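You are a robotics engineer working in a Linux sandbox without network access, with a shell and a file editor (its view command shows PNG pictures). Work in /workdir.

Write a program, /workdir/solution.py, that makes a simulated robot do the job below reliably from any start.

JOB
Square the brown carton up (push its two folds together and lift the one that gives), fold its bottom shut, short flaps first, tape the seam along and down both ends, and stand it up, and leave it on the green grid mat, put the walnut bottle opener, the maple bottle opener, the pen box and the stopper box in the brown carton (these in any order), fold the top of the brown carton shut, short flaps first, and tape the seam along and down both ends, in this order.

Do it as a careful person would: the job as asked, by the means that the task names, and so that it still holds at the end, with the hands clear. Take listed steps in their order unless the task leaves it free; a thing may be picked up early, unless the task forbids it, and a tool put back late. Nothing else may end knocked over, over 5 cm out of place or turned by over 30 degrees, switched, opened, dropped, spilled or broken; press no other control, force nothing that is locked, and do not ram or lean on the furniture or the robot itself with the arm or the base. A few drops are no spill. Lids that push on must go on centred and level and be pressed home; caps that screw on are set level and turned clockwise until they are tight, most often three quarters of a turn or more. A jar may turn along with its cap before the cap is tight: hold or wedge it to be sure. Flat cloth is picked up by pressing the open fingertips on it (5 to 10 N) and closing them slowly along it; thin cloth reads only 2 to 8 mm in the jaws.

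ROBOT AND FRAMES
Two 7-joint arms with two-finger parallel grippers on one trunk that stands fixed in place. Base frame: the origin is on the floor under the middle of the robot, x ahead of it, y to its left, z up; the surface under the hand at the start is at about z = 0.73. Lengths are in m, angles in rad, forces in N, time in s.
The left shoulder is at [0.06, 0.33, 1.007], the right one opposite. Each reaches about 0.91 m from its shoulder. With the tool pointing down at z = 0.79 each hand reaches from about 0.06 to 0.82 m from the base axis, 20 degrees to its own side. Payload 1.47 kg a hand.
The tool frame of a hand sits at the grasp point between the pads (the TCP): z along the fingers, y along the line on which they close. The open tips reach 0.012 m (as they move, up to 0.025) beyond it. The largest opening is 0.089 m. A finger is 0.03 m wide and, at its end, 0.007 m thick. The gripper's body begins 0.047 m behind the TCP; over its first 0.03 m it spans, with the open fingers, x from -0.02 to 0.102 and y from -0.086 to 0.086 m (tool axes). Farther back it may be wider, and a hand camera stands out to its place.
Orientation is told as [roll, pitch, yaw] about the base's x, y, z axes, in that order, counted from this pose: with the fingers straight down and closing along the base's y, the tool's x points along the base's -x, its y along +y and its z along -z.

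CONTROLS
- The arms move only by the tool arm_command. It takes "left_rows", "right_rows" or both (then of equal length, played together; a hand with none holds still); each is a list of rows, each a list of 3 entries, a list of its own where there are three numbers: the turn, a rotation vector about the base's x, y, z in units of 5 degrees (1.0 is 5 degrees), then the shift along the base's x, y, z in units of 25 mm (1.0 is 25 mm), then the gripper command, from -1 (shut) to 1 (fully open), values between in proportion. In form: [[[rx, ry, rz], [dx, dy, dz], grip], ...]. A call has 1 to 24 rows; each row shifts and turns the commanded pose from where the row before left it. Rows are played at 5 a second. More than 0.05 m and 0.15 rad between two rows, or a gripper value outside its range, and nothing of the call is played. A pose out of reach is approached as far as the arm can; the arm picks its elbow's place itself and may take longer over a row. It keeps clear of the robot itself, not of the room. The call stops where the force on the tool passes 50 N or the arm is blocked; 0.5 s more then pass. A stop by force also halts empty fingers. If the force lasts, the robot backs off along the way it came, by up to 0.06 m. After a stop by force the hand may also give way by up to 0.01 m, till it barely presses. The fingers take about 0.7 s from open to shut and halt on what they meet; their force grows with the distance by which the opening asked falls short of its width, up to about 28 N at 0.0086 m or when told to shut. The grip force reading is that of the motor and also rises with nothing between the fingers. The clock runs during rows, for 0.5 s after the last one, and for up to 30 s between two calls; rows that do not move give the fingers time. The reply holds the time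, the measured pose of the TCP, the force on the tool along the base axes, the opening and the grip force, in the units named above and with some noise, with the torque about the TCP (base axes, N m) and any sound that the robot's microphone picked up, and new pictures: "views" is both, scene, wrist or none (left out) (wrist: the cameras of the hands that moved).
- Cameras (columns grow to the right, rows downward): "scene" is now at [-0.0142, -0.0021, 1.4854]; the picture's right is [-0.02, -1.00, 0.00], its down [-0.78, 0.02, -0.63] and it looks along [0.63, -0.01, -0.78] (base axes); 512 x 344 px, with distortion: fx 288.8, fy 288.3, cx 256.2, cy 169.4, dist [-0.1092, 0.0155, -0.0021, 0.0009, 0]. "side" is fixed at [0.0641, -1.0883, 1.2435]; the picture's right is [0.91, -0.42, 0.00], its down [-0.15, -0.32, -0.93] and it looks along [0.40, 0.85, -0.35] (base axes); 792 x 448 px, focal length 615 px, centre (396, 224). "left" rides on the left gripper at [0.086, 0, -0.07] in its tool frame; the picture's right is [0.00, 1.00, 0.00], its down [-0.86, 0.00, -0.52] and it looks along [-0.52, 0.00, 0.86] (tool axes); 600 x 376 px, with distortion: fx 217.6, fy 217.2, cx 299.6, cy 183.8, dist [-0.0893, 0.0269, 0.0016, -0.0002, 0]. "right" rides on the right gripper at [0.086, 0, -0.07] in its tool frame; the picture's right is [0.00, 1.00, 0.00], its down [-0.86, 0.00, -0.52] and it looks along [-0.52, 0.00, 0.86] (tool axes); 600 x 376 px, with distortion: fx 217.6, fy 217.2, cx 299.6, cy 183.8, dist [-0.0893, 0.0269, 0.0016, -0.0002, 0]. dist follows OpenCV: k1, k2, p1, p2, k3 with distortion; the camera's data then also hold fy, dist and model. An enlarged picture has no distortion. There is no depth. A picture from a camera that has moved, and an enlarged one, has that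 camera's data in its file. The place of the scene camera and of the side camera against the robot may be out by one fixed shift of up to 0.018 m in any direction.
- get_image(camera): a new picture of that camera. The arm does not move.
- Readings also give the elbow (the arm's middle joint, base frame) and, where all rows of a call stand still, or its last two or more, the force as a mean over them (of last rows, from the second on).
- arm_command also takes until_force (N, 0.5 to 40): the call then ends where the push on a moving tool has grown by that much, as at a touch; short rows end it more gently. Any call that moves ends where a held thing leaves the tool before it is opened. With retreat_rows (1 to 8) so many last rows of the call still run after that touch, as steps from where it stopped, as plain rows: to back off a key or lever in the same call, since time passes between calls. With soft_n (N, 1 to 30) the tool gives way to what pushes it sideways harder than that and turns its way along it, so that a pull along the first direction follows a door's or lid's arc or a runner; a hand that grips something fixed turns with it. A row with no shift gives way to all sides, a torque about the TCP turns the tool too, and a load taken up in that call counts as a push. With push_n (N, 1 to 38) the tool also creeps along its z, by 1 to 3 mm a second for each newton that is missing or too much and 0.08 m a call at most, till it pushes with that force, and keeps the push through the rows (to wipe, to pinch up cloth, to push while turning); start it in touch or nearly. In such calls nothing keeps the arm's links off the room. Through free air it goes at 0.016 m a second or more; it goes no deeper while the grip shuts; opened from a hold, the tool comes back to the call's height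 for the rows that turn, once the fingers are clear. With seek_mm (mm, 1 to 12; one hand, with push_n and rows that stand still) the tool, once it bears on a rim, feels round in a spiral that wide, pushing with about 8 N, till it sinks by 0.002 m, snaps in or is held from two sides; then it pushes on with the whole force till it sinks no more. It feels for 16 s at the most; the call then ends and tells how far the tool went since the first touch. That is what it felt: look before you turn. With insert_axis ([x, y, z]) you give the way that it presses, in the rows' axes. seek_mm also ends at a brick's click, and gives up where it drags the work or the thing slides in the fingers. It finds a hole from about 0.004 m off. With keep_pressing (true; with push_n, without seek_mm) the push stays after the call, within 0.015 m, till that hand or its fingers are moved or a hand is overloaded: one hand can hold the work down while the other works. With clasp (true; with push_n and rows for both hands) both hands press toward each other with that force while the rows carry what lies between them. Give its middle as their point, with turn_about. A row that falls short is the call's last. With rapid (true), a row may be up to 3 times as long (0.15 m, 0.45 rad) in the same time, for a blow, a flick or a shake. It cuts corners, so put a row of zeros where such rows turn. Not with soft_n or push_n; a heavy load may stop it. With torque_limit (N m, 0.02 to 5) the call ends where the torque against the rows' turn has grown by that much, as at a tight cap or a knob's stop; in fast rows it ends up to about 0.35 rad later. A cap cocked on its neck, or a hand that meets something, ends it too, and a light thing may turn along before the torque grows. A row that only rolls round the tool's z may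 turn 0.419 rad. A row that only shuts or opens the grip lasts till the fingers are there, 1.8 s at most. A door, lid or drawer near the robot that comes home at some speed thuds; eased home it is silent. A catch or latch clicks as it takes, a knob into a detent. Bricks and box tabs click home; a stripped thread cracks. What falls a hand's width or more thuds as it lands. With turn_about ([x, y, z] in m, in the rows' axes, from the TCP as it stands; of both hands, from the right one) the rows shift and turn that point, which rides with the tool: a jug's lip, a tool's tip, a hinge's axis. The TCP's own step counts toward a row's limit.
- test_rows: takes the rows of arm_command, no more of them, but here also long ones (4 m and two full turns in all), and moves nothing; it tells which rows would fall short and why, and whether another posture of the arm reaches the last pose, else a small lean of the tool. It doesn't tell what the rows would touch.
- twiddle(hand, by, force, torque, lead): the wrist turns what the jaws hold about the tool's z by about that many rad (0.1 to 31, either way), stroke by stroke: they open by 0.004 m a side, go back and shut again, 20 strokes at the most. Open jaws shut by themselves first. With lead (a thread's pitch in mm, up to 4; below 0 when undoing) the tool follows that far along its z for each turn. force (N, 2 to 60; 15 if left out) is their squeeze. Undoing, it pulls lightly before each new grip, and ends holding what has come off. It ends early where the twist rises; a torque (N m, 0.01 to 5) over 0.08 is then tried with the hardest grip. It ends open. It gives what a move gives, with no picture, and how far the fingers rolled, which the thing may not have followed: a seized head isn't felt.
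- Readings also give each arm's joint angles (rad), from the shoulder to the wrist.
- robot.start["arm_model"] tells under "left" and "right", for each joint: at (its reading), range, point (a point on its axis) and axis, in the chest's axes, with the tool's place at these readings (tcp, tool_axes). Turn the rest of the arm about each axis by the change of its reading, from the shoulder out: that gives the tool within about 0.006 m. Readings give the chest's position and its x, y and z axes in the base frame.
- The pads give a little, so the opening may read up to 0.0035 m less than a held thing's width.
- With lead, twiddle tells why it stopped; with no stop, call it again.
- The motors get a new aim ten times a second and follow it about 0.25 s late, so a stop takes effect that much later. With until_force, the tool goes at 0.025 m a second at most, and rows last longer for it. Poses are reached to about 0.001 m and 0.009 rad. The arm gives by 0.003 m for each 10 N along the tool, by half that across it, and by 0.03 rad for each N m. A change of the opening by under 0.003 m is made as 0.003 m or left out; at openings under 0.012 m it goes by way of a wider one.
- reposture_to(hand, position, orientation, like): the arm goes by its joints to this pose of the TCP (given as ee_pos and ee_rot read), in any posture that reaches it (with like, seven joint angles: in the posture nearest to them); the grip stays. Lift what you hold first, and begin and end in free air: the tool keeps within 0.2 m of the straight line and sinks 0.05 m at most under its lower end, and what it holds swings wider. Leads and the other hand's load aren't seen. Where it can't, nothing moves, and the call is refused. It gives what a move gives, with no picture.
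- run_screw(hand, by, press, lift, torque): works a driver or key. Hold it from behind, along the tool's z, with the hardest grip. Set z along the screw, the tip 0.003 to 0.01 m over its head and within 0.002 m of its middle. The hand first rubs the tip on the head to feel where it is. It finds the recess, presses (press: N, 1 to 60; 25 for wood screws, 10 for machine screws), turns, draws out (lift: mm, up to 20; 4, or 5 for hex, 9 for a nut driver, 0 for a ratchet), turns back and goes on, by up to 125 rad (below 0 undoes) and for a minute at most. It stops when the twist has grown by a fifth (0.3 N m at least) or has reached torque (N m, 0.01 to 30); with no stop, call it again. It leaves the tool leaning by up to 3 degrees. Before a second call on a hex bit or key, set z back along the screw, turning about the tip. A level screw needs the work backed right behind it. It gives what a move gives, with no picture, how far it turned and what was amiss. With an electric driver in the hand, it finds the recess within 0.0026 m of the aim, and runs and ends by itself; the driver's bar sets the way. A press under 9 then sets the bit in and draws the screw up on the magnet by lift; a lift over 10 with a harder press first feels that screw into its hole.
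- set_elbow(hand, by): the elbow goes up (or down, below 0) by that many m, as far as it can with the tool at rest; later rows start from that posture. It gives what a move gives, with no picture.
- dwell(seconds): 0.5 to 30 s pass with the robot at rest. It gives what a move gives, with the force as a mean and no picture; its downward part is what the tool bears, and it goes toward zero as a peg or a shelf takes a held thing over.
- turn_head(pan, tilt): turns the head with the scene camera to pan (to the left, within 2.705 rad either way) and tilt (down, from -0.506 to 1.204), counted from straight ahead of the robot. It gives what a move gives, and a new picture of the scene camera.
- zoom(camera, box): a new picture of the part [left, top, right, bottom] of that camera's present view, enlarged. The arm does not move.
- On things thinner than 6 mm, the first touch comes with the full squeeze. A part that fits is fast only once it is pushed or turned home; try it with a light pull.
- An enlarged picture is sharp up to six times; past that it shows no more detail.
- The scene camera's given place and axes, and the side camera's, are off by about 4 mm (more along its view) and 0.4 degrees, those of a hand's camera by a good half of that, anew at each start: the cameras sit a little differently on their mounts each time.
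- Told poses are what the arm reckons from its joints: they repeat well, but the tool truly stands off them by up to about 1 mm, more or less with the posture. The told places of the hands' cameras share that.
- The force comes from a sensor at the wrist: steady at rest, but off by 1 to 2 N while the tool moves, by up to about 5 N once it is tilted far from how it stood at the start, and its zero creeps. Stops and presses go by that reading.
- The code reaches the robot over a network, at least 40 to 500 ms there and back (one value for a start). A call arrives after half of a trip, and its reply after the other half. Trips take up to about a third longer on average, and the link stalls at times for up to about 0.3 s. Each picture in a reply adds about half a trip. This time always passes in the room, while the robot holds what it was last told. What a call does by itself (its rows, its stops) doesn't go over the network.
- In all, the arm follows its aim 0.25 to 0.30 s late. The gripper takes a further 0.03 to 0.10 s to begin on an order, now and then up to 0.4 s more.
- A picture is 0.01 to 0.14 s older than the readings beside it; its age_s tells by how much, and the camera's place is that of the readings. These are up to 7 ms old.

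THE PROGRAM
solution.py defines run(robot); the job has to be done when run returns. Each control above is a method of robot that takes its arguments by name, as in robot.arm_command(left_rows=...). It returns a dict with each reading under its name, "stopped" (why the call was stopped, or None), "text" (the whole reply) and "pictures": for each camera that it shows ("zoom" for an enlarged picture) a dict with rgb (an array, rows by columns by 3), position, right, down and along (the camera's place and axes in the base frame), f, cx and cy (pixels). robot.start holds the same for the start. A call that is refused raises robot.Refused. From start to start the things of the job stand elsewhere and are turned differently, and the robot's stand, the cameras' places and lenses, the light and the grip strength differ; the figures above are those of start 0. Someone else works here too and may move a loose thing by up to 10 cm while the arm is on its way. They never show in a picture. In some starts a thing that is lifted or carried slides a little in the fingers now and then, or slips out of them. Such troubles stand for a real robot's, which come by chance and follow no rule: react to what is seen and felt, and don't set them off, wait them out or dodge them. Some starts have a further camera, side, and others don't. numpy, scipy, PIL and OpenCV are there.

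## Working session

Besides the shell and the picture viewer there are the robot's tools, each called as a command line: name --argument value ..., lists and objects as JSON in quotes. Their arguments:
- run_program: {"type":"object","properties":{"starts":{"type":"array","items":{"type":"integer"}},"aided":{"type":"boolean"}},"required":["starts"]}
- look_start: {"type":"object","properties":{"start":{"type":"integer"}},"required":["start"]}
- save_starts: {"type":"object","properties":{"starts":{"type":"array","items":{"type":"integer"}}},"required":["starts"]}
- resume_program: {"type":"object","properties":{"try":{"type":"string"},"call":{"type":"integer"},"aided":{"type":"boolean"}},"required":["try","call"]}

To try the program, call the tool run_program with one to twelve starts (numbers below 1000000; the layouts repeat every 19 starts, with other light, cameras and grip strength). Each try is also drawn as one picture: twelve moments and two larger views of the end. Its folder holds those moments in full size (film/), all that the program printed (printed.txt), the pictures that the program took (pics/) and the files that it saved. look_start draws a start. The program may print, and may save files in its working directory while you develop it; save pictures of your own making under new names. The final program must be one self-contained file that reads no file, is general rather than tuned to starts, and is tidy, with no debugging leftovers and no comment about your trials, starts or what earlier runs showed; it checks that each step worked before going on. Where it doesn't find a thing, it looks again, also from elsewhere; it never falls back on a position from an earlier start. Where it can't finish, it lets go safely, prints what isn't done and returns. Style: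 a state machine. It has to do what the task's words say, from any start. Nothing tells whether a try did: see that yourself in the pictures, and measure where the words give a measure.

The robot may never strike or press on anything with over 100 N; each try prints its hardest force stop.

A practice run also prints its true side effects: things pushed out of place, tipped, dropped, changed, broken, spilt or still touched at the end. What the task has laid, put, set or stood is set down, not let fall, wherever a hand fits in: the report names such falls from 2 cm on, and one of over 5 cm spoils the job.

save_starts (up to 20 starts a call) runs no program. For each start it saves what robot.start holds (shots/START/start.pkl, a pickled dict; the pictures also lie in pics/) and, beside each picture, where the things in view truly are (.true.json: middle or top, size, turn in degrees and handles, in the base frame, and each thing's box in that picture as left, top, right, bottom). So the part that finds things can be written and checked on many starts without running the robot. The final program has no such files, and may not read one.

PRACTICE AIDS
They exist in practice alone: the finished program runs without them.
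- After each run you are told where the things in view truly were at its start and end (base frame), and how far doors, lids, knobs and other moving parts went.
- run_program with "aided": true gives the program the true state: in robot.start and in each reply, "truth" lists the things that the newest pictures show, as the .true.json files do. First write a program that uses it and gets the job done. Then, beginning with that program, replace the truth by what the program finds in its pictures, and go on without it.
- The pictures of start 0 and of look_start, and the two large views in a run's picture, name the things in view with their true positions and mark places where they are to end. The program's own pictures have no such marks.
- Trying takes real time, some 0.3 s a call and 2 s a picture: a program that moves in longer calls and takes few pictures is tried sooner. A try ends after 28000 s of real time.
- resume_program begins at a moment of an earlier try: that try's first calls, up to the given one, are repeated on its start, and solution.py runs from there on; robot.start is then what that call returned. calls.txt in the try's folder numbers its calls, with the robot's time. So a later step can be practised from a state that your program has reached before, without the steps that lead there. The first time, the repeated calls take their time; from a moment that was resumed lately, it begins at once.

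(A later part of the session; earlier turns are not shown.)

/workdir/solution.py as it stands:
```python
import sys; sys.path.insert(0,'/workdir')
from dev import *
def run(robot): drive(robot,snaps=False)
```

```bash
cd /workdir && cat dev.py tools/build.py tools/lg tmp/exp_gun_last.py tmp/t1.py
```

```text
"""development harness: logging, truth, state save/restore"""
import sys,os,pickle,json,time,traceback; sys.path.insert(0,'/workdir')
import numpy as np, main as M, lib
from main import *
np.set_printoptions(precision=4,suppress=True,linewidth=220)
CAMS=pickle.load(open('/workdir/shots/0/start.pkl','rb'))
LO,HI=np.array(CAMS['arm_model']['left']['range']).T
SHOWQ=False
class Spy:
    """wraps the robot: counts calls, keeps the truth, logs"""
    def __init__(s,robot,n0=0):
        s._r=robot; s.start=robot.start; s.Refused=robot.Refused; s.n=n0; s.truth={}; s.seen=set(); s.last=robot.start; s.note(robot.start); s.showq=SHOWQ; s.at={}; s.job=None; s.goods=False; s.prev=None; s.log=open('log.txt','w')
    def note(s,r):
        if r.get('truth'): s.seen={t['name'] for t in r['truth']}
        for t in r.get('truth') or []: s.truth[t['name']]=t
        if 'left_ee_pos' in r: s.last=r
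    def moved(s):
        """loose things that changed place, and the place of held things in the hand"""
        o=''; job=s.job
        for n in(*GOODS,'red tape gun','green grid mat'):
            if n not in s.seen: continue
            t=s.truth[n]; p=np.array(t.get('centre',t.get('top'))); hand=None
            for h,(name,_) in (job.arms.loads.items() if job else()):
                if name in n: hand=h
            if hand:
                R=Rotation.from_euler('xyz',s.last[hand+'_ee_rot']).as_matrix()@HAND_DOWN; p=R.T@(p-s.last[hand+'_ee_pos'])
            k=(hand,p,t['yaw']); old=s.at.get(n)
            if old is None or old[0]!=hand or np.linalg.norm(old[1]-p)>(0.003 if hand else 0.005) or (not hand and abs((old[2]-k[2]+90)%180-90)>4):
                s.at[n]=k
                if old: o+=f" [{n.split()[-2] if 'gun' in n else n[:3]} {'in' if hand else 'at'} {np.round(p*1000).astype(int).tolist()}{'' if hand else ' y%.0f t%s'%(t['yaw'],t.get('tilt'))}]"
        return o
    def ang(s):
        T=s.truth
        if 'brown carton' not in T: return ''
        a=' '.join(''.join(w[0] for w in n.split()[2:])[:2]+'%d'%t['now']+('' if n in s.seen else '?') for n,t in sorted(T.items()) if 'now' in t and t['now'] and not n.endswith(('back wall','right wall')) and abs(t['now'])>2.5)
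        if s.goods and T['brown carton']['centre'][2]<0.79 and 'pen box' in T:
            c=T['brown carton']; B=Place(*c['centre'],c['yaw']+90)
            for n in GOODS:
                d=B.axes.T@(np.array(T[n]['centre'])-B.at(-0.077,0,-0.05))
                if abs(d[0])<0.08 and abs(d[1])<0.12 and n in s.seen: a+=f" {n[:3]}{np.round(d*1000).astype(int).tolist()}/{(T[n]['yaw']-B.yaw+45)%90-45:.0f}/{T[n].get('tilt')}"
        c=T['brown carton']; a+=' c%s y%s t%s'%(c['centre'],c['yaw'],c['tilt']); k=a.replace('?',''); same=k==getattr(s,'prev',None); s.prev=k; return '' if same else a
    def __getattr__(s,name):
        f=getattr(s._r,name)
        def call(**k):
            s.n+=1
            try: r=f(**k)
            except s.Refused as e:
                print(s.n,name,'REFUSED',e,file=s.log,flush=True); raise
            s.note(r)
            if name in('arm_command','reposture_to','set_elbow'):
                fr=sys._getframe(1)
                while fr.f_back and not isinstance(fr.f_locals.get('self'),M.Job) and fr.f_code.co_filename.endswith('main.py'): fr=fr.f_back
                o=f"{s.n} {fr.f_code.co_name}:{fr.f_lineno} t{r['clock']:.0f}"
                for h in HANDS:
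                    if not(h+'_rows' in k or k.get('hand')==h):
                        if np.linalg.norm(r[h+'_ft_force'])>3: o+=f" {h[0]}{np.linalg.norm(r[h+'_ft_force']):.0f}N"
                    else:
                        q=np.array(r[h+'_joint angles']); m=np.minimum(q-LO,HI-q)
                        o+=f" {h[0].upper()}{np.round(r[h+'_ee_pos'],3).tolist()} F{np.round(r[h+'_ft_force'],1).tolist()} w{r[h+'_gripper_width']*1000:.0f}".replace(', ',' ')
                        if m.min()<0.25: o+=f' !J{m.argmin()+1}={q[m.argmin()]:.2f}'
                        if (name=='reposture_to' and k.get('hand')==h) or (s.showq and h+'_rows' in k): o+=(' q'+str(np.round(q,1).tolist())+' e'+str(np.round(r[h+'_elbow'],2).tolist())).replace(', ',' ')
                ex=[l[:260] if 'reach' in l else l[:90] for l in r['text'].split('\n') if l and not l.startswith(('clock','left_','right_','chest','head','left joints','right joints'))]
                print(o,s.ang()+s.moved(),*ex,file=s.log,flush=True)
            return r
        return call
def tplace(t,flip=False):
    yaw=t['yaw']+(90 if t['size'][1]>t['size'][0] else 0)
    return Place(*t['centre'],yaw)
def true_place(T,name):
    try:
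        if name in GOODS: return tplace(T[name])
        if name==GUN: return Place(*T['red tape gun']['centre'],T['red tape gun']['yaw'])
        t=T['brown carton']; sh=T['brown carton left wall']['now']
        if name!='standing carton': return Place(*t['centre'][:2],TABLE,t['yaw']+90,sh)
        l,r=(np.array(T[f'brown carton {h} wall']['centre']) for h in HANDS)
        if (l-r)[1]<0: l,r=r,l
        d=l-r; return Place(*(l+r)/2,np.degrees(np.arctan2(d[1],d[0]))-90,sh)
    except KeyError: return None
RealEyes=M.Eyes
class TruthEyes(RealEyes):
    """the real eyes, with every look saved and compared with the truth"""
    def view(s,camera,picture):
        v=RealEyes.view(s,camera,picture); v.rec=dict(camera=camera,picture=picture,balls=s.arms.balls(camera),white=v.white,fault=s.faults[camera]); s.recs=getattr(s,'recs',[])+[v.rec]; return v
    def peek(s,name,hands,shape=None):
        s.recs=[]
        for h in hands: s.glance(h)
        if shape is not None: s.zoom(np.vstack(shape)*(1,1,0)+(0,0,s.arms.point['right'][2]-0.05),0.08)
        pickle.dump(dict(name=name,views=s.recs,truth=s.robot.truth,box=s.robot.job.box,pose={h:s.arms.pose(h) for h in HANDS},reading={k:v for k,v in s.arms.reading.items() if k!='pictures'}),open(f'p{s.robot.n:03d}_{name}.pkl','wb')); s.recs=[]
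    def gun_in_hand(s):
        s.recs=[]; n=None
        try: n=RealEyes.gun_in_hand(s); return n
        finally:
            t=s.robot.truth.get('red tape gun'); p,R=s.arms.pose('right'); o=''
            if t: c=R.T@(np.array(t['centre'])-p); e=R.T@(np.array(t['handles'][0])-p)-c; o=f"true {np.round(c*1000,1)} {np.degrees(np.arctan2(e[2],e[0])):.1f}"
            print('   hold',None if n is None else np.round(n*[1e3,1e3,1e3,1,1],1),o,file=s.robot.log,flush=True)
            pickle.dump(dict(views=s.recs,truth=s.robot.truth,pose={h:s.arms.pose(h) for h in HANDS}),open(f'p{s.robot.n:03d}_gun.pkl','wb')); s.recs=[]
    def tape_shares(s,box,hand):
        s.recs=[]; r=RealEyes.tape_shares(s,box,hand); print('   tape',hand,np.round(r,2),file=s.robot.log,flush=True)
        pickle.dump(dict(views=s.recs,truth=s.robot.truth,box=box),open(f'p{s.robot.n:03d}_tape.pkl','wb')); s.recs=[]; return r
    def calibrate(s,views):
        m=RealEyes.calibrate(s,views); t=s.robot.truth.get('green grid mat'); pickle.dump(dict(views=s.recs,truth=s.robot.truth),open('v_cal.pkl','wb')); s.recs=[]
        print('   cal',np.round((m.point-t['top'])[:2]*1000,1) if t else m.point,round(m.yaw,2),{c[0]:np.round(f*1000,1).tolist() for c,f in s.faults.items()},file=s.robot.log); return m
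    def seek(s,name,views,guess,*a,**k):
        r=None; s.recs=[]
        try: r=RealEyes.seek(s,name,views,guess,*a,**k); return r
        finally:
            t=true_place(s.robot.truth,name); pickle.dump(dict(name=name,views=s.recs,guess=guess,true=t,truth=s.robot.truth,got=r),open(f'v{s.robot.n:03d}_{name.split()[0]}.pkl','wb'))
            o='none' if r is None else f"q{r.score:.2f} {np.round(r.form).astype(int).tolist()} "+(f"at {np.round(r.place.point[:2],3)} {r.place.yaw:.0f}" if t is None else f"err {np.round((r.place.point-t.point)[:2]*1000,1)} {(r.place.yaw-t.yaw+90)%180-90:.1f} sh{t.shear:.0f}")
            print('   see',name,s.recs[-1]['camera'] if s.recs else '',len(s.recs),o,file=s.robot.log,flush=True); s.recs=[]
def snap(job,name,pt=None,rad=0.2,cam='side'):
    pt=job.box.point+0.04*EZ if pt is None else pt
    c=CAMS['pictures'][cam]; u=lib.proj(c,pt); d=(pt-c['position'])@c['along']; k=c['f']*rad/d; H,W=c['rgb'].shape[:2]
    try: lib.save(job.robot.zoom(camera=cam,box=[int(b) for b in(max(0,u[0]-k*W/H),max(0,u[1]-k),min(W,u[0]+k*W/H),min(H,u[1]+k))])['pictures']['zoom'],name)
    except job.robot.Refused: pass
SKIP=('robot','arms','eyes')
def drive(robot,resume=None,state='survey',until='stop',truth=True,snaps=True,after=None,force=None,patch=None):
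    mem=pickle.load(open(resume,'rb')) if resume else None
    spy=Spy(robot,mem['n'] if mem else 0)
    M.Eyes=TruthEyes
    if mem: spy.start=dict(mem['start'],**{k:v for k,v in robot.start.items() if k!='pictures'}); spy.start.update({k:v for k,v in mem['reading'].items() if k not in robot.start})
    job=spy.job=M.Job(spy)
    if mem:
        job.__dict__.update(mem['job']); job.arms.point,job.arms.axes,job.arms.opening,job.arms.loads=mem['arms']; state=mem['state']; spy.truth={**mem['truth'],**spy.truth}
        job.eyes.__dict__.update(mem.get('eyes',{})); state=force or state; job.__dict__.update(patch or {})
    t0=time.time(); said=[]; M.print=lambda *a:(said.append(a),print('!!',*a),print('!!',*a,file=spy.log))
    try:
        while True:
            pickle.dump(dict(n=spy.n,state=state,job={k:v for k,v in job.__dict__.items() if k not in SKIP},arms=(job.arms.point,job.arms.axes,job.arms.opening,job.arms.loads),truth=spy.truth,
                eyes={k:v for k,v in job.eyes.__dict__.items() if k not in('robot','r','arms','recs')},
                reading={k:v for k,v in job.arms.reading.items() if k!='pictures'},start={k:v for k,v in spy.start.items() if k!='pictures'}),open(f'm{spy.n:03d}_{state}.pkl','wb'))
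            if state in(until,'stop'): break
            print(f'{spy.n}:{state}',end=' '); print('==',state,file=spy.log)
            old=state; nf=len(said); state=job.step(state)
            if (snaps or len(said)>nf and state!='stop') and job.box is not None: snap(job,f's{spy.n:03d}_{old}')
        if after: after(job)
    except Trouble as e:
        print('TROUBLE',e); print('TROUBLE',e,file=spy.log); snap(job,'s999',job.mat.point+0.15*EZ,0.3)
    except Exception: traceback.print_exc(file=sys.stdout)
    spy.log.close(); print('real',round(time.time()-t0))
    return job
"""src/*.py -> main.py (development); with 'final', also -> solution.py without the DEV lines"""
import glob,sys
s=''.join(open(f).read() for f in sorted(glob.glob('/workdir/src/*.py')))
open('/workdir/main.py','w').write(s)
if 'final' in sys.argv: open('/workdir/solution.py','w').write(''.join(l for l in s.splitlines(True) if '# DEV' not in l))
#!/bin/bash
# print log of the last (or given) run, optionally from a pattern on
d=${D:-$(ls -d /workdir/runs/* | tail -1)}
if [ -n "$1" ]; then sed -n "/== $1/,\$p" $d/log.txt | cut -c1-${W:-220}; else cut -c1-${W:-220} $d/log.txt; fi
import sys; sys.path.insert(0,'/workdir')
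from dev import *
np.set_printoptions(precision=2)
def run(robot):
    spy=Spy(robot); M.Eyes=TruthEyes; J=spy.job=M.Job(spy); A=J.arms; J.box=Place(0.55,-0.15,0.854,15)
    A.move(left=[Aim(vec(0.45,0.3,1.03))],right=[Aim(vec(0.48,-0.5,1.03))])
    def inh():
        t=spy.truth['red tape gun']; p,R=A.pose('right'); c=R.T@(np.array(t['centre'])-p); h=R.T@(np.array(t['handles'][0])-p)
        d=h-c; return '%.1f'%np.degrees(np.arctan2(-d[2],d[0]))
    T=lambda:(A.axes['right'].T@A.reading['right_ft_torque'])[1]
    spy.get_image(camera='right'); t=spy.truth['red tape gun']; gun=Place(*t['centre'],t['yaw'])
    a=J.gun_grasp(gun,0.16); A.swing_to('right',a.point,a.axes,POSTURE['gun']); spy.get_image(camera='right')
    for gx,gy,gz,yaw in ((-.04,0,.005,0),(-.04,0,.005,0),(-.055,0,.005,0),(-.055,0,.005,2),(-.055,0,.005,-2),(-.055,.003,.005,0),(-.055,-.003,.005,0),(-.055,0,0.0,0),(-.055,0,.01,0),(-.045,0,0,0),(-.045,0,0,2),(-.045,0,0,-2),(-.045,0,0.002,0)):
        t=spy.truth['red tape gun']; gun=Place(*t['centre'],t['yaw'])
        g=Aim(gun.at(gx,-0.017+gy,gz),turn(EZ,yaw)@gun.axes@GUN_HOLD,0.045)
        A.go('right',Aim(g.point+0.04*EZ,g.axes,0.045),g,step=0.015,rest=2); t0=T(); A.grasp('right',GUN,0.018,0.028); w=A.width('right')
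        A.go('right',Aim(g.point+0.02*EZ),step=0.008,rest=5); t1=T()-t0; r1=inh()
        o=[]
        for ang in (9,13):
            A.go('right',Aim(g.point+0.012*EZ,turn(gun.ey,ang)@g.axes),swing=0.03,rest=2); o.append('%.2f@%s'%(T()-t0,inh()))
        print((gx,gy,gz,yaw),'w%.4f hold %.2f@%s'%(w,t1,r1),*o)
        A.go('right',Aim(g.point+0.004*EZ,turn(gun.ey,4)@g.axes),step=0.005,swing=0.06); A.release('right',0.045); A.go('right',Aim(g.point+0.04*EZ,g.axes))
import sys,glob,pickle; sys.path.insert(0,'/workdir/tools')
from vv import *
np.set_printoptions(precision=2)
for f in sys.argv[1:]:
    d=pickle.load(open(f,'rb')); box=d['box']
    for rec in d['views']:
        v=mk(rec); side=SIDE[rec['camera']]; top,end=HALF_HIGH+BOARD/2,HALF_LONG+BOARD/2
        for nm,line in (('top',[box.at(0,side*a,top) for a in np.linspace(0,0.1,11)]),('wall',[box.at(0,side*end,top-a) for a in np.linspace(0.01,0.06,11)])):
            across=np.array(line)[:,None]+np.outer([-0.045,-0.008,0.008,0.045],box.ex)
            b=v.read(cv2.GaussianBlur(v.tint.sum(2),(0,0),1),across); print(f[5:],rec['camera'][0],nm,b[:,1:3].min(1)-b[:,[0,3]].mean(1))
```

```bash
cd /workdir && D=runs/054_start32 W=200 tools/lg | awk '/== shut/{p=1} /== check_tape/{p=0} p' | head -230
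```

```text
== shut
   see standing carton scene 1 q0.88 [90, 34, 60, 32, 53] err [ 1.  -1.9] -0.0 sh90
74 shut:1193 t174 L[0.535 -0.09 1.008] F[0.1 0.2 0.1] w89 
75 shut:1195 t179 L[0.534 -0.084 0.933] F[0.3 -0.4 9.9] w41 bb87 fb88 lb89 lw89 rb89 c[0.477, -0.177, 0.854] y-76.0 t90
76 shut:1196 t180 L[0.534 -0.084 0.931] F[-1.3 0.3 12.3] w41 bb89 fb90 lb89 lw89 rb89 c[0.477, -0.177, 0.854] y-76.0 t90
77 shut:1196 t181 L[0.534 -0.084 0.931] F[-1.0 0.3 13.9] w42 
== take_gun
78 take_gun:1237 t183 l14N R[0.508 -0.456 1.05] F[-0.1 0.4 0.0] w30 bb90 fb90 lb90 lw89 rb90 c[0.478, -0.177, 0.854] y-76.0 t90
79 take_gun:1238 t187 l14N R[0.56 -0.457 0.922] F[-0.2 0.5 0.1] w30 q[-0.2 0.2 -0.1 1.9 0.0 1.0 2.7] e[0.17 -0.35 1.28] 
80 find_gun_below:1230 t189 l14N R[0.592 -0.434 0.909] F[-0.2 0.3 0.0] w89 
   see tape gun right 1 q0.72 [] err [2.3 1.2] 0.3 sh90
82 take_gun:1243 t191 l14N R[0.561 -0.454 0.821] F[-0.1 0.4 -0.1] w50 
83 take_gun:1244 t194 l14N R[0.562 -0.454 0.761] F[-0.2 0.3 -0.1] w50 
84 take_gun:1246 t196 l14N R[0.561 -0.454 0.761] F[-0.6 0.3 0.4] w22 
   hold [-55.1 -17.8   1.2   1.    0.6] true [-52.6  17.1   1.9] 0.1
86 take_gun:1248 t198 l14N R[0.561 -0.454 0.781] F[-0.7 0.4 -2.9] w22  [tape in [-54, 17, 6]]
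87 take_gun:1249 t201 l14N R[0.561 -0.454 0.881] F[-0.1 0.1 -4.2] w22  [tape in [-58, 18, 25]]
88 take_gun:1253 t203 l14N R[0.6 -0.551 0.999] F[-0.2 0.4 -4.3] w22 
89 take_gun:1254 t207 l14N R[0.678 -0.591 1.092] F[0.0 0.3 -4.0] w22 q[0.2 0.4 -0.7 2.1 -0.1 -0.7 1.1] e[0.21 -0.34 1.27] 
   hold None true [-57.7  18.4  24.8] -30.9
!! take_gun: the tape gun is not in the fingers as it should be
== review_gun
== put_gun
93 put_gun:1331 t211 l14N R[0.56 -0.457 0.981] F[0.1 0.2 -4.3] w22 q[-0.2 0.2 -0.1 1.8 0.0 1.2 2.7] e[0.15 -0.35 1.29] 
94 put_gun:1332 t214 l14N R[0.561 -0.456 0.782] F[-0.9 0.1 -0.5] w22  [tape in [-58, 17, 7]]
95 put_gun:1333 t217 l14N R[0.561 -0.455 0.76] F[-0.1 0.1 -0.7] w22  [tape in [-56, 17, 1]]
96 put_gun:1334 t218 l14N R[0.561 -0.455 0.76] F[-0.2 0.2 -0.1] w50  [tape at [613, -430, 759] y8 t0]
97 put_gun:1335 t220 l14N R[0.56 -0.455 0.83] F[-0.2 0.3 -0.4] w50 
98 find_gun_below:1230 t221 l14N R[0.592 -0.433 0.909] F[0.0 0.2 -0.2] w89 
   see tape gun right 1 q0.73 [] err [3.3 1.4] 0.4 sh90
== take_gun
100 find_gun_below:1230 t222 l14N R[0.597 -0.431 0.91] F[-0.1 0.0 -0.1] w89 
   see tape gun right 1 q0.72 [] err [2.1 1.3] 0.5 sh90
102 take_gun:1243 t225 l14N R[0.563 -0.453 0.822] F[-0.1 0.2 -0.3] w50 
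103 take_gun:1244 t228 l14N R[0.563 -0.453 0.762] F[-0.1 0.1 0.0] w50 
104 take_gun:1246 t230 l14N R[0.563 -0.453 0.762] F[0.0 -0.2 0.0] w22 
   hold [-54.9 -17.9   1.6   0.7   0.4] true [-52.4  17.    3.2] -0.3
106 take_gun:1248 t232 l14N R[0.563 -0.453 0.782] F[0.1 0.3 -2.9] w22  [tape in [-55, 18, 9]]
107 take_gun:1249 t234 l14N R[0.563 -0.452 0.881] F[-0.1 0.2 -4.4] w22  [tape in [-56, 18, 27]]
108 take_gun:1253 t236 l14N R[0.599 -0.55 0.999] F[-0.1 0.2 -4.5] w22 
109 take_gun:1254 t240 l14N R[0.678 -0.591 1.092] F[0.0 0.2 -3.8] w22 q[0.2 0.4 -0.7 2.1 -0.1 -0.7 1.1] e[0.21 -0.33 1.27] 
   hold None true [-57.3  18.   26.8] -32.0
!! take_gun: the tape gun is not in the fingers as it should be
== review_gun
== put_gun
113 put_gun:1331 t245 l14N R[0.56 -0.457 0.981] F[-0.1 0.3 -4.0] w22 q[-0.2 0.1 -0.0 1.8 0.0 1.2 2.7] e[0.15 -0.35 1.29] 
114 put_gun:1332 t248 l14N R[0.56 -0.457 0.782] F[-0.4 0.2 -1.2] w22  [tape in [-56, 18, 8]]
115 put_gun:1333 t250 l14N R[0.56 -0.457 0.761] F[0.1 0.1 0.4] w22  [tape in [-55, 17, 2]]
116 put_gun:1334 t251 l14N R[0.561 -0.457 0.76] F[-0.2 0.2 0.0] w50  [tape at [612, -432, 759] y8 t0]
117 put_gun:1335 t253 l14N R[0.56 -0.456 0.83] F[0.0 0.0 -0.2] w50 
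118 find_gun_below:1230 t254 l14N R[0.592 -0.434 0.91] F[0.1 0.0 -0.2] w89 
   see tape gun right 1 q0.73 [] err [2.2 1.4] 0.8 sh90
== take_gun
120 find_gun_below:1230 t255 l14N R[0.594 -0.434 0.91] F[0.0 0.2 -0.1] w89 
   see tape gun right 1 q0.72 [] err [1.6 1.7] 0.8 sh90
122 take_gun:1243 t258 l14N R[0.562 -0.456 0.822] F[0.1 0.2 0.2] w50 
123 take_gun:1244 t261 l14N R[0.562 -0.456 0.762] F[-0.1 0.3 0.0] w50 
124 take_gun:1246 t263 l14N R[0.562 -0.455 0.762] F[-0.9 0.5 -0.1] w22 
   hold [-54.9 -17.9   1.6   1.2   0.4] true [-52.9  17.2   3.2] 0.0
126 take_gun:1248 t264 l14N R[0.562 -0.456 0.782] F[-0.2 0.2 -4.4] w22  [tape in [-53, 18, 3]]
127 take_gun:1249 t267 l14N R[0.561 -0.456 0.882] F[-0.2 0.3 -4.4] w22 
128 take_gun:1253 t269 l14N R[0.6 -0.551 1.001] F[-0.1 0.3 -4.2] w22 
129 take_gun:1254 t273 l14N R[0.677 -0.591 1.093] F[0.0 0.1 -4.3] w22 q[0.2 0.4 -0.7 2.1 -0.1 -0.7 1.1] e[0.21 -0.34 1.27] 
   hold [-54.9 -19.5   1.9   0.3   0.4] true [-54.1  17.4   3. ] -0.2
== first_end
131 first_end:1262 t275 l14N R[0.626 -0.458 1.002] F[0.0 0.0 -4.3] w22 !J6=-1.48 
   hold [-55.3 -19.3   1.6   0.4   0.6] true [-54.3  17.5   2.9] 0.4
133 first_end:1264 t277 l14N R[0.621 -0.437 0.993] F[0.0 0.2 -4.0] w22 !J6=-1.50 
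134 first_end:1265 t278 l14N R[0.619 -0.433 0.994] F[0.0 0.1 -4.1] w22 !J6=-1.50 
135 first_end:1265 t280 l14N R[0.618 -0.429 0.993] F[0.1 0.2 -4.0] w22 !J6=-1.50 
136 first_end:1265 t281 l14N R[0.617 -0.426 0.993] F[0.4 -1.7 -4.0] w22 !J6=-1.50 
137 first_end:1265 t282 l14N R[0.617 -0.424 0.994] F[1.0 -3.6 -3.7] w22 !J6=-1.50  heard: rip
138 first_end:1267 t288 l14N R[0.601 -0.363 1.092] F[0.0 0.3 -4.3] w22 bb90 fb90 lb90 lw89 rb90 c[0.479, -0.177, 0.854] y-76.0 t90 heard: rip
139 first_end:1267 t293 l14N R[0.575 -0.256 1.118] F[0.2 0.2 -4.1] w22 
140 first_end:1267 t294 l14N R[0.574 -0.251 1.119] F[0.0 0.2 -4.1] w22 
141 first_end:1272 t296 l14N R[0.573 -0.251 1.117] F[0.0 0.4 -4.0] w22 
142 first_end:1272 t297 l14N R[0.573 -0.251 1.116] F[0.0 0.3 -4.0] w22 
143 first_end:1272 t298 l14N R[0.573 -0.251 1.114] F[0.0 0.4 -3.5] w22 
144 first_end:1272 t299 l14N R[0.573 -0.251 1.114] F[-0.1 0.8 0.6] w22  heard: rip
145 first_end:1276 t302 l14N R[0.559 -0.199 1.114] F[0.0 -0.6 3.1] w22  heard: rip
== seam
146 seam:1283 t304 L[0.532 -0.082 0.944] F[0.3 0.5 0.4] w40 r3N bb90 fb90 lb90 lw89 rb90 c[0.478, -0.177, 0.854] y-76.0 t90
147 seam:1284 t307 L[0.55 0.331 1.2] F[-0.5 0.0 0.2] w45 r4N 
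148 seam:1286 t311 R[0.533 -0.092 1.102] F[0.0 -0.4 1.5] w22  heard: rip, rip, rip
149 seam:1286 t315 R[0.507 0.009 1.073] F[-0.3 0.8 1.6] w22  heard: rip, rip
150 seam:1286 t319 R[0.485 0.098 1.026] F[-0.1 0.5 2.4] w22 bb90 fb90 lb89 lw89 rb89 c[0.478, -0.177, 0.854] y-76.0 t90 heard: rip, rip, rip
== last_end
151 last_end:1296 t324 L[0.558 -0.162 0.935] F[-0.1 -0.1 0.1] w45 
152 last_end:1297 t325 L[0.558 -0.162 0.931] F[-0.1 0.2 0.5] w45 
153 last_end:1297 t326 L[0.559 -0.162 0.93] F[-1.3 1.5 4.7] w45 
154 last_end:1297 t328 L[0.559 -0.162 0.93] F[-2.3 2.7 9.0] w46 
155 last_end:1297 t329 L[0.559 -0.162 0.93] F[-2.0 3.0 11.2] w46 
== down_end
156 down_end:1303 t334 l11N R[0.477 0.128 0.991] F[-0.6 2.3 -4.1] w22  heard: rip
157 down_end:1305 t335 l11N R[0.477 0.126 0.991] F[-1.2 4.7 -3.6] w22 bb90 fb90 lb89 lw89 rb89 c[0.478, -0.178, 0.854] y-76.0 t90
158 down_end:1306 t338 l10N R[0.477 0.125 0.957] F[-0.8 4.2 -3.5] w22 bb90 fb90 lb89 lw89 rb89 c[0.478, -0.179, 0.854] y-76.0 t90 heard: rip
159 down_end:1309 t340 l10N R[0.488 0.082 1.009] F[-0.7 2.4 -4.3] w22 
160 down_end:1309 t342 l11N R[0.494 0.058 1.028] F[-1.2 2.8 -3.8] w22  heard: snap
== leave_seam
161 leave_seam:1320 t343 l10N R[0.476 0.132 1.058] F[0.0 0.3 -4.3] w22 
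162 leave_seam:1322 t344 L[0.559 -0.162 0.949] F[0.0 -0.3 0.1] w45 r4N bb90 fb90 lb89 lw89 rb89 c[0.477, -0.178, 0.854] y-76.0 t90
163 leave_seam:1323 t348 L[0.5 0.331 1.2] F[-0.2 -0.1 0.4] w45 r4N 
164 leave_seam:1325 t354 R[0.662 -0.56 1.092] F[0.0 0.5 -4.0] w22 bb90? fb90? lb89? lw89? rb89 r7 c[0.477, -0.178, 0.854] y-76.0 t90
165 leave_seam:1325 t355 R[0.678 -0.592 1.091] F[0.0 0.5 -4.0] w22 
== put_gun
166 put_gun:1331 t359 R[0.56 -0.456 0.982] F[0.0 0.3 -4.1] w22 q[-0.2 0.2 -0.0 1.8 0.0 1.2 2.7] e[0.15 -0.35 1.29] 
167 put_gun:1332 t362 R[0.561 -0.457 0.78] F[0.0 0.4 -4.1] w22 
168 put_gun:1333 t365 R[0.561 -0.457 0.762] F[0.2 0.5 -2.4] w22  stopped in row 8 (right hand): the force on the tool changed by as much as was asked; the 
169 put_gun:1334 t366 R[0.561 -0.457 0.762] F[0.0 0.5 -0.1] w50  [tape at [612, -432, 759] y9 t0]
170 put_gun:1335 t368 R[0.56 -0.457 0.832] F[0.0 0.4 -0.5] w50 
171 find_gun_below:1230 t369 R[0.592 -0.434 0.909] F[-0.1 0.3 0.1] w89 
   see tape gun right 1 q0.75 [] err [2.2 1.6] 0.0 sh90
173 put_gun:1340 t371 R[0.56 -0.456 1.01] F[-0.1 0.5 -0.8] w89 
== shut
   see standing carton scene 1 q0.98 [90, 33, 63, 32, 62] err [ 1.9 -2.1] 0.2 sh90
308 shut:1193 t674 L[0.534 -0.084 0.934] F[-0.2 0.2 0.4] w89 
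309 shut:1195 t679 L[0.533 -0.078 0.858] F[0.2 -1.5 9.7] w40 bb90 bt89 fb90 ft88 lb89 lt89 lw89 rb89? rt89 r7? c[0.621, -0.135, 0.78] y-78.0 t90
310 shut:1196 t680 L[0.533 -0.078 0.857] F[-1.1 0.1 12.7] w40 bb90 bt90 fb90 ft89 lb89 lt89 lw89 rb89? rt89 r7? c[0.621, -0.135, 0.78] y-78.0 t90
311 shut:1196 t681 L[0.533 -0.078 0.856] F[-2.2 1.4 16.0] w40 bb90 bt90 fb90 ft89 lb89 lt90 lw89 rb89? rt90 r7? c[0.621, -0.135, 0.78] y-78.0 t90
== take_gun
312 find_gun_below:1230 t687 l16N R[0.593 -0.428 0.915] F[-0.1 0.3 -0.4] w89 !J7=-3.06 bb90 bt90 fb90 ft90 lb89 lt90 lw89 rb89? rt90 r7? c[0.621, -0.135, 0.78] y-78.0 t90
313 find_gun_below:1230 t689 l17N R[0.593 -0.43 0.908] F[-0.3 0.5 -0.3] w89 !J7=-3.06 
   see tape gun right 1 q0.71 [] err [1.4 1.1] -0.0 sh90
315 take_gun:1243 t692 l17N R[0.56 -0.454 0.821] F[0.0 0.6 0.2] w50 !J7=-3.01 
316 take_gun:1244 t695 l17N R[0.56 -0.454 0.761] F[-0.2 0.6 0.0] w50 !J7=-2.95 
317 take_gun:1246 t697 l17N R[0.561 -0.454 0.762] F[0.1 0.8 -0.2] w22 !J7=-2.95 
   hold [-55.2 -17.7   1.    0.8   0.4] true [-53.6  17.6   2.4] 0.1
319 take_gun:1248 t698 l17N R[0.56 -0.454 0.781] F[0.0 0.6 -4.1] w22 !J7=-2.97  [tape in [-54, 17, 2]]
320 take_gun:1249 t701 l17N R[0.56 -0.454 0.881] F[-0.2 0.4 -4.3] w22 !J7=-3.03 
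321 take_gun:1253 t703 l17N R[0.599 -0.548 1.0] F[0.1 0.5 -4.2] w22 !J7=-3.06 
322 take_gun:1254 t706 l17N R[0.664 -0.286 0.991] F[-0.2 0.4 -4.3] w22 q[-0.8 0.3 1.0 1.9 -0.6 0.7 -1.2] e[0.17 -0.38 1.28] 
323 take_gun:1254 t711 l17N R[0.678 -0.591 1.092] F[0.1 0.4 -4.2] w22 q[0.2 0.4 -0.7 2.1 -0.1 -0.7 1.1] e[0.21 -0.33 1.27] 
   hold [-55.3 -20.    1.4  -0.6   0.4] true [-53.4  18.5   3. ] -0.7
== first_end
325 first_end:1262 t713 l16N R[0.607 -0.456 0.928] F[-0.4 0.3 -4.2] w22 !J6=-1.59 
   hold [-55.6 -19.1   1.   -0.3   0.4] true [-55.2  17.3   3.1] -1.0
327 first_end:1264 t715 l17N R[0.603 -0.433 0.92] F[-0.1 0.4 -4.1] w22 !J6=-1.61 
328 first_end:1265 t716 l17N R[0.602 -0.429 0.92] F[0.0 0.5 -4.1] w22 !J6=-1.61 
329 first_end:1265 t718 l17N R[0.602 -0.425 0.92] F[-0.1 0.5 -4.0] w22 !J6=-1.61 
330 first_end:1265 t719 l17N R[0.6 -0.422 0.92] F[0.3 -1.6 -3.8] w22 !J6=-1.62  heard: rip
331 first_end:1265 t720 l17N R[0.601 -0.42 0.921] F[0.4 -3.4 -3.6] w22 !J6=-1.61 
332 first_end:1267 t725 l16N R[0.587 -0.359 1.019] F[-0.2 0.5 -4.2] w22 
333 first_end:1267 t731 l16N R[0.564 -0.25 1.045] F[-0.1 0.4 -4.1] w22 
334 first_end:1267 t732 l16N R[0.564 -0.246 1.046] F[0.0 0.4 -4.1] w22 
!! first_end: the tape did not stick to the end wall
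== leave_seam
336 leave_seam:1320 t734 l16N R[0.564 -0.246 1.058] F[-0.2 0.6 -4.3] w22 
337 leave_seam:1325 t738 l16N R[0.676 -0.592 1.091] F[-0.2 0.6 -4.1] w22  heard: snap
== put_gun
338 reposture_to REFUSED it found no way there; nothing moved
339 put_gun:1331 t740 l17N R[0.673 -0.553 1.031] F[-0.3 0.6 -4.1] w22 q[-0.1 0.2 -0.3 2.0 -0.0 0.2 1.9] e[0.16 -0.35 1.29] 
340 put_gun:1331 t742 l16N R[0.561 -0.456 0.982] F[-0.1 0.5 -4.2] w22 q[-0.2 0.2 -0.0 1.8 0.0 1.2 2.7] e[0.16 -0.35 1.29] 
341 put_gun:1332 t745 l16N R[0.56 -0.457 0.78] F[-0.3 0.5 -4.2] w22 
342 put_gun:1333 t747 l7N R[0.561 -0.457 0.762] F[-0.7 0.5 -2.4] w22 bb90? bt87 fb90 ft87 lb89 lt89 lw89 rb89? rt89 r7? c[0.621, -0.135, 0.78] y-78.0 t90 stopped in row 8 (right hand): the force on th
343 put_gun:1334 t749 l7N R[0.561 -0.457 0.762] F[-0.3 0.4 -0.1] w50  [tape at [612, -432, 759] y9 t0]
344 put_gun:1335 t750 l7N R[0.56 -0.456 0.832] F[-0.3 0.6 -0.3] w50 
345 find_gun_below:1230 t752 l7N R[0.593 -0.434 0.908] F[-0.3 0.5 -0.5] w89 
   see tape gun right 1 q0.74 [] err [2.2 1.9] 0.1 sh90
== take_gun
347 find_gun_below:1230 t753 l7N R[0.594 -0.433 0.909] F[-0.3 0.3 -0.1] w89 
   see tape gun right 1 q0.72 [] err [1.6 1.8] 0.1 sh90
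349 take_gun:1243 t755 l7N R[0.562 -0.455 0.821] F[-0.3 0.3 0.4] w50 
350 take_gun:1244 t758 l7N R[0.562 -0.455 0.761] F[-0.5 0.6 0.2] w50 
351 take_gun:1246 t760 l7N R[0.562 -0.455 0.761] F[-0.3 0.3 0.4] w22 
   hold [-55.1 -17.9   1.3   1.3   0.4] true [-52.2  16.7   1.4] 0.8
353 take_gun:1248 t762 l7N R[0.562 -0.455 0.781] F[-0.1 0.5 -3.5] w22  [tape in [-54, 17, 6]]
354 take_gun:1249 t764 l7N R[0.562 -0.455 0.88] F[-0.4 0.6 -4.5] w22  [tape in [-58, 18, 25]]
355 take_gun:1253 t766 l7N R[0.6 -0.55 0.998] F[-0.2 0.5 -4.8] w22 
356 take_gun:1254 t770 l8N R[0.678 -0.592 1.092] F[-0.2 0.4 -4.2] w22 q[0.2 0.4 -0.7 2.1 -0.1 -0.7 1.1] e[0.21 -0.34 1.27] 
   hold None true [-58.2  18.2  25.4] -31.5
!! take_gun: the tape gun is not in the fingers as it should be
== review_gun
== put_gun
360 put_gun:1331 t775 l7N R[0.56 -0.457 0.981] F[-0.3 0.7 -4.4] w22 q[-0.2 0.1 -0.1 1.8 0.0 1.2 2.7] e[0.15 -0.35 1.29] 
361 put_gun:1332 t778 l8N R[0.562 -0.456 0.782] F[0.1 0.2 -1.4] w22  [tape in [-56, 17, 7]]
362 put_gun:1333 t780 l7N R[0.561 -0.457 0.76] F[-1.2 1.3 2.8] w22  [tape in [-54, 18, 1]]
363 put_gun:1334 t782 l7N R[0.561 -0.457 0.759] F[-0.3 0.5 -0.1] w50  [tape at [612, -432, 759] y8 t0]
364 put_gun:1335 t783 l7N R[0.561 -0.456 0.828] F[-0.5 0.6 -0.5] w50 
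365 find_gun_below:1230 t784 l7N R[0.592 -0.434 0.909] F[-0.3 0.4 -0.3] w89 
   see tape gun right 1 q0.74 [] err [2.7 1.3] 0.7 sh90
== take_gun
367 find_gun_below:1230 t786 l7N R[0.595 -0.434 0.909] F[-0.4 0.5 -0.1] w89 
   see tape gun right 1 q0.72 [] err [2.2 1.6] 0.6 sh90
369 take_gun:1243 t788 l7N R[0.562 -0.456 0.821] F[-0.2 0.5 -0.1] w50 
370 take_gun:1244 t791 l7N R[0.562 -0.456 0.76] F[-0.2 0.7 0.0] w50 
371 take_gun:1246 t794 l7N R[0.562 -0.456 0.761] F[-1.2 0.8 0.3] w22 
   hold [-55.4 -17.8   0.5   0.6   0.5] true [-52.8  17.2   1.9] -0.2
373 take_gun:1248 t795 l7N R[0.563 -0.456 0.781] F[-0.3 0.5 -3.6] w22  [tape in [-54, 17, 7]]
374 take_gun:1249 t798 l7N R[0.562 -0.456 0.88] F[-0.5 0.7 -4.3] w22  [tape in [-57, 18, 25]]
375 take_gun:1253 t800 l7N R[0.6 -0.55 0.999] F[-0.3 0.5 -4.3] w22 
376 take_gun:1254 t803 l7N R[0.677 -0.591 1.091] F[-0.3 0.5 -4.3] w22 q[0.2 0.4 -0.7 2.2 -0.1 -0.7 1.1] e[0.21 -0.33 1.27] 
   hold None true [-58.3  17.7  24.4] -30.2
!! take_gun: the tape gun is not in the fingers as it should be
== review_gun
== put_gun
380 put_gun:1331 t808 l8N R[0.56 -0.456 0.982] F[-0.3 0.5 -3.8] w22 q[-0.2 0.2 -0.0 1.8 0.0 1.2 2.7] e[0.15 -0.35 1.29] 
381 put_gun:1332 t811 l7N R[0.561 -0.457 0.782] F[0.5 0.2 -1.4] w22 bb90? bt87 fb90 ft86 lb89 lt89 lw89 rb89? rt89 r7? c[0.621, -0.135, 0.78] y-78.0 t90 [tape in [-57, 18, 7]]
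382 put_gun:1333 t813 l7N R[0.561 -0.457 0.76] F[-1.2 0.4 -0.5] w22  [tape in [-56, 17, 1]]
383 put_gun:1334 t815 l7N R[0.561 -0.457 0.76] F[-0.4 0.5 -0.1] w50  [tape at [614, -432, 759] y8 t0]
384 put_gun:1335 t816 l7N R[0.56 -0.456 0.829] F[-0.3 0.6 -0.3] w50 
385 find_gun_below:1230 t818 l7N R[0.592 -0.435 0.91] F[-0.3 0.4 -0.3] w89 bb90 bt87 fb90 ft87 lb89 lt89 lw89 rb89? rt89 r7? c[0.621, -0.135, 0.78] y-78.0 t90
   see tape gun right 1 q0.72 [] err [2.5 1.6] 0.7 sh90
== take_gun
387 find_gun_below:1230 t819 l7N R[0.596 -0.433 0.91] F[-0.5 0.5 -0.1] w89 
   see tape gun right 1 q0.72 [] err [1.2 1.6] 0.7 sh90
389 take_gun:1243 t822 l8N R[0.564 -0.456 0.822] F[-0.3 0.6 0.1] w50 
390 take_gun:1244 t824 l7N R[0.564 -0.456 0.762] F[-0.2 0.5 0.0] w50 
391 take_gun:1246 t826 l8N R[0.564 -0.456 0.761] F[-1.7 0.6 1.4] w22 
   hold [-55.2 -17.5   1.4   0.4   0.2] true [-53.6  17.    3. ] -0.6
393 take_gun:1248 t828 l7N R[0.563 -0.456 0.782] F[-0.6 0.4 -4.2] w22  [tape in [-53, 17, 3]]
394 take_gun:1249 t830 l7N R[0.563 -0.456 0.882] F[-0.4 0.7 -4.4] w22 
395 take_gun:1253 t833 l7N R[0.6 -0.551 1.0] F[-0.2 0.8 -4.1] w22 
396 take_gun:1254 t837 l7N R[0.678 -0.591 1.092] F[-0.1 0.5 -4.0] w22 q[0.2 0.4 -0.7 2.1 -0.1 -0.7 1.1] e[0.21 -0.34 1.27] 
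   hold [-55.2 -19.3   1.3   0.    0.4] true [-54.   17.8   2.6] -0.2
== first_end
398 first_end:1262 t839 l7N R[0.609 -0.455 0.928] F[-0.3 0.5 -4.1] w22 !J6=-1.61 
   hold [-55.6 -19.4   1.3   0.1   0.5] true [-54.1  18.3   3.2] -0.2
400 first_end:1264 t841 l7N R[0.604 -0.433 0.921] F[-0.1 0.4 -3.8] w22 !J6=-1.62 
401 first_end:1265 t842 l7N R[0.604 -0.429 0.92] F[-0.1 0.6 -3.9] w22 !J6=-1.62 
402 first_end:1265 t843 l7N R[0.602 -0.424 0.92] F[-0.1 0.4 -4.0] w22 !J6=-1.63 
403 first_end:1265 t845 l7N R[0.602 -0.421 0.92] F[-0.1 0.5 -4.0] w22 !J6=-1.63 
404 first_end:1265 t846 l8N R[0.601 -0.419 0.921] F[0.4 -2.4 -3.7] w22 !J6=-1.63 
405 first_end:1265 t847 l7N R[0.601 -0.418 0.921] F[0.6 -3.7 -3.5] w22 !J6=-1.63  heard: rip
406 first_end:1267 t853 l7N R[0.588 -0.355 1.018] F[-0.4 0.6 -4.2] w22 !J6=-1.43  heard: rip
407 first_end:1267 t858 l7N R[0.565 -0.247 1.045] F[-0.3 0.4 -4.1] w22 bb90? bt88 fb90 ft87 lb89 lt89 lw89 rb89? rt89 r7? c[0.621, -0.135, 0.78] y-78.0 t90
408 first_end:1267 t859 l7N R[0.564 -0.243 1.046] F[-0.2 0.3 -4.0] w22 
409 first_end:1272 t861 l7N R[0.564 -0.243 1.045] F[-0.4 0.4 -4.0] w22 
410 first_end:1272 t862 l7N R[0.564 -0.242 1.043] F[-0.3 0.4 -2.7] w22 
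411 first_end:1272 t863 l5N R[0.564 -0.243 1.041] F[-0.3 0.4 -2.2] w22 bb90? bt89 fb90 ft89 lb89 lt89 lw89 rb89? rt89 r7? c[0.621, -0.135, 0.78] y-78.0 t90
412 first_end:1272 t864 l4N R[0.564 -0.242 1.04] F[-0.4 0.4 -0.5] w22 
```

```bash
cd /workdir && for r in 052_start25 052_start32 052_start35 053_start25 053_start32; do echo "--- $r"; cat runs/$r/printed.txt 2>/dev/null | cut -c1-200 | head -30; done; cat tools/guns.json | head -c 1500
```

```text
--- 052_start25
g -40/-0.1 | up -40/0.0 | T0.19 hold -41/-0.0 | move -40/-0.1 | swing -40/0.2 | back -40/0.2 | down -41/0.4 | 
g -55/-0.2 | up -55/-0.4 | T0.27 hold -55/-0.3 | move -54/-0.4 | swing -55/-0.1 | back -55/-0.2 | down -55/0.4 | 
--- 052_start32
g -41/-0.3 | up -42/3.5 | T0.28 hold -42/6.0 | move -45/36.8 | swing -45/36.9 | back -45/36.5 | down -42/0.3 | 
g -55/0.1 | up -55/0.0 | T0.35 hold -55/-0.1 | move -56/0.1 | swing -56/0.1 | back -56/0.3 | down -57/0.8 | 
--- 052_start35
g -40/-0.2 | up -40/-0.0 | T0.34 hold -40/-0.5 | move -40/-0.6 | swing -41/-0.5 | back -41/-0.3 | down -40/0.4 | 
g -55/-0.2 | up -55/-0.3 | T0.36 hold -55/-0.3 | move -56/-0.3 | swing -56/-0.2 | back -56/-0.2 | down -56/0.3 | 
--- 053_start25
(-0.04, 0, 0.005, 0) w0.0219 hold 0.31@0.2 -0.40@-2.9 -0.35@-8.0
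(-0.04, 0, 0.005, 0) w0.0219 hold 0.28@0.1 -0.43@-3.6 -0.35@-7.1
(-0.055, 0, 0.005, 0) w0.0219 hold 0.34@-0.1 -0.44@-3.6 -0.06@-8.5
(-0.055, 0, 0.005, 2) w0.0219 hold 0.34@0.4 -0.39@-3.7 -0.21@-8.0
(-0.055, 0, 0.005, -2) w0.0219 hold 0.36@-0.4 -0.29@-3.2 -0.22@-7.6
(-0.055, 0.003, 0.005, 0) w0.0219 hold 0.36@0.2 -0.32@-3.7 -0.35@-7.8
(-0.055, -0.003, 0.005, 0) w0.0219 hold 0.34@-0.5 -0.42@-3.1 -0.32@-7.7
(-0.055, 0, 0.0, 0) w0.0219 hold 0.36@-0.3 -0.54@-3.3 -0.41@-7.0
(-0.055, 0, 0.01, 0) w0.0219 hold 0.35@-0.7 -0.49@-2.8 -0.47@-7.5
(-0.045, 0, 0, 0) w0.0219 hold 0.26@1.5 -0.37@-3.8 -0.35@-7.9
(-0.045, 0, 0, 2) w0.0219 hold 0.33@1.1 -0.29@-4.4 -0.37@-7.3
(-0.045, 0, 0, -2) w0.0219 hold 0.36@1.0 -0.30@-4.2 -0.50@-8.1
(-0.045, 0, 0.002, 0) w0.0219 hold 0.34@-0.2 -0.37@-3.8 -0.42@-8.1
--- 053_start32
(-0.04, 0, 0.005, 0) w0.0221 hold 0.28@1.8 -0.17@-3.8 -0.29@-7.7
(-0.04, 0, 0.005, 0) w0.0221 hold 0.26@5.9 -0.38@-3.5 -0.40@-7.7
(-0.055, 0, 0.005, 0) w0.0221 hold 0.33@0.5 -0.32@-4.2 -0.22@-7.6
(-0.055, 0, 0.005, 2) w0.0221 hold 0.35@0.0 -0.30@-4.2 -0.31@-7.6
(-0.055, 0, 0.005, -2) w0.0221 hold 0.33@0.4 -0.29@-3.6 -0.19@-7.2
(-0.055, 0.003, 0.005, 0) w0.0221 hold 0.33@0.5 -0.16@-3.7 -0.23@-7.6
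(-0.055, -0.003, 0.005, 0) w0.0221 hold 0.37@0.6 -0.25@-3.8 -0.19@-7.7
(-0.055, 0, 0.0, 0) w0.0221 hold 0.32@0.4 -0.47@-3.2 -0.51@-7.4
(-0.055, 0, 0.01, 0) w0.0221 hold 0.35@0.4 -0.34@-3.7 -0.27@-7.9
(-0.045, 0, 0, 0) w0.0221 hold 0.19@6.7 -0.21@-4.7 -0.33@-8.6
(-0.045, 0, 0, 2) w0.0221 hold 0.18@6.8 -0.15@-4.7 -0.27@-8.2
(-0.045, 0, 0, -2) w0.0221 hold 0.07@6.7 -0.10@-4.1 -0.17@-8.9
(-0.045, 0, 0.002, 0) w0.0221 hold 0.15@6.8 -0.20@-5.1 -0.26@-8.8
{"0": [0.721, -0.486, 0.759, 3], "1": [0.61, -0.558, 0.759, 12], "2": [0.666, -0.568, 0.759, 6], "3": [0.589, -0.379, 0.759, 5], "4": [0.564, -0.368, 0.759, 6], "5": [0.564, -0.524, 0.759, 5], "6": [0.538, -0.479, 0.759, -4], "7": [0.654, -0.438, 0.759, -17], "8": [0.659, -0.416, 0.759, 9], "9": [0.56, -0.558, 0.759, 0], "10": [0.511, -0.366, 0.759, 5], "11": [0.565, -0.372, 0.759, 5], "12": [0.564, -0.578, 0.759, 5], "13": [0.609, -0.431, 0.759, 9], "14": [0.569, -0.492, 0.759, 30], "15": [0.612, -0.518, 0.759, 5], "16": [0.56, -0.5, 0.759, -15], "17": [0.558, -0.524, 0.759, 5], "18": [0.654, -0.501, 0.759, 0]}
```

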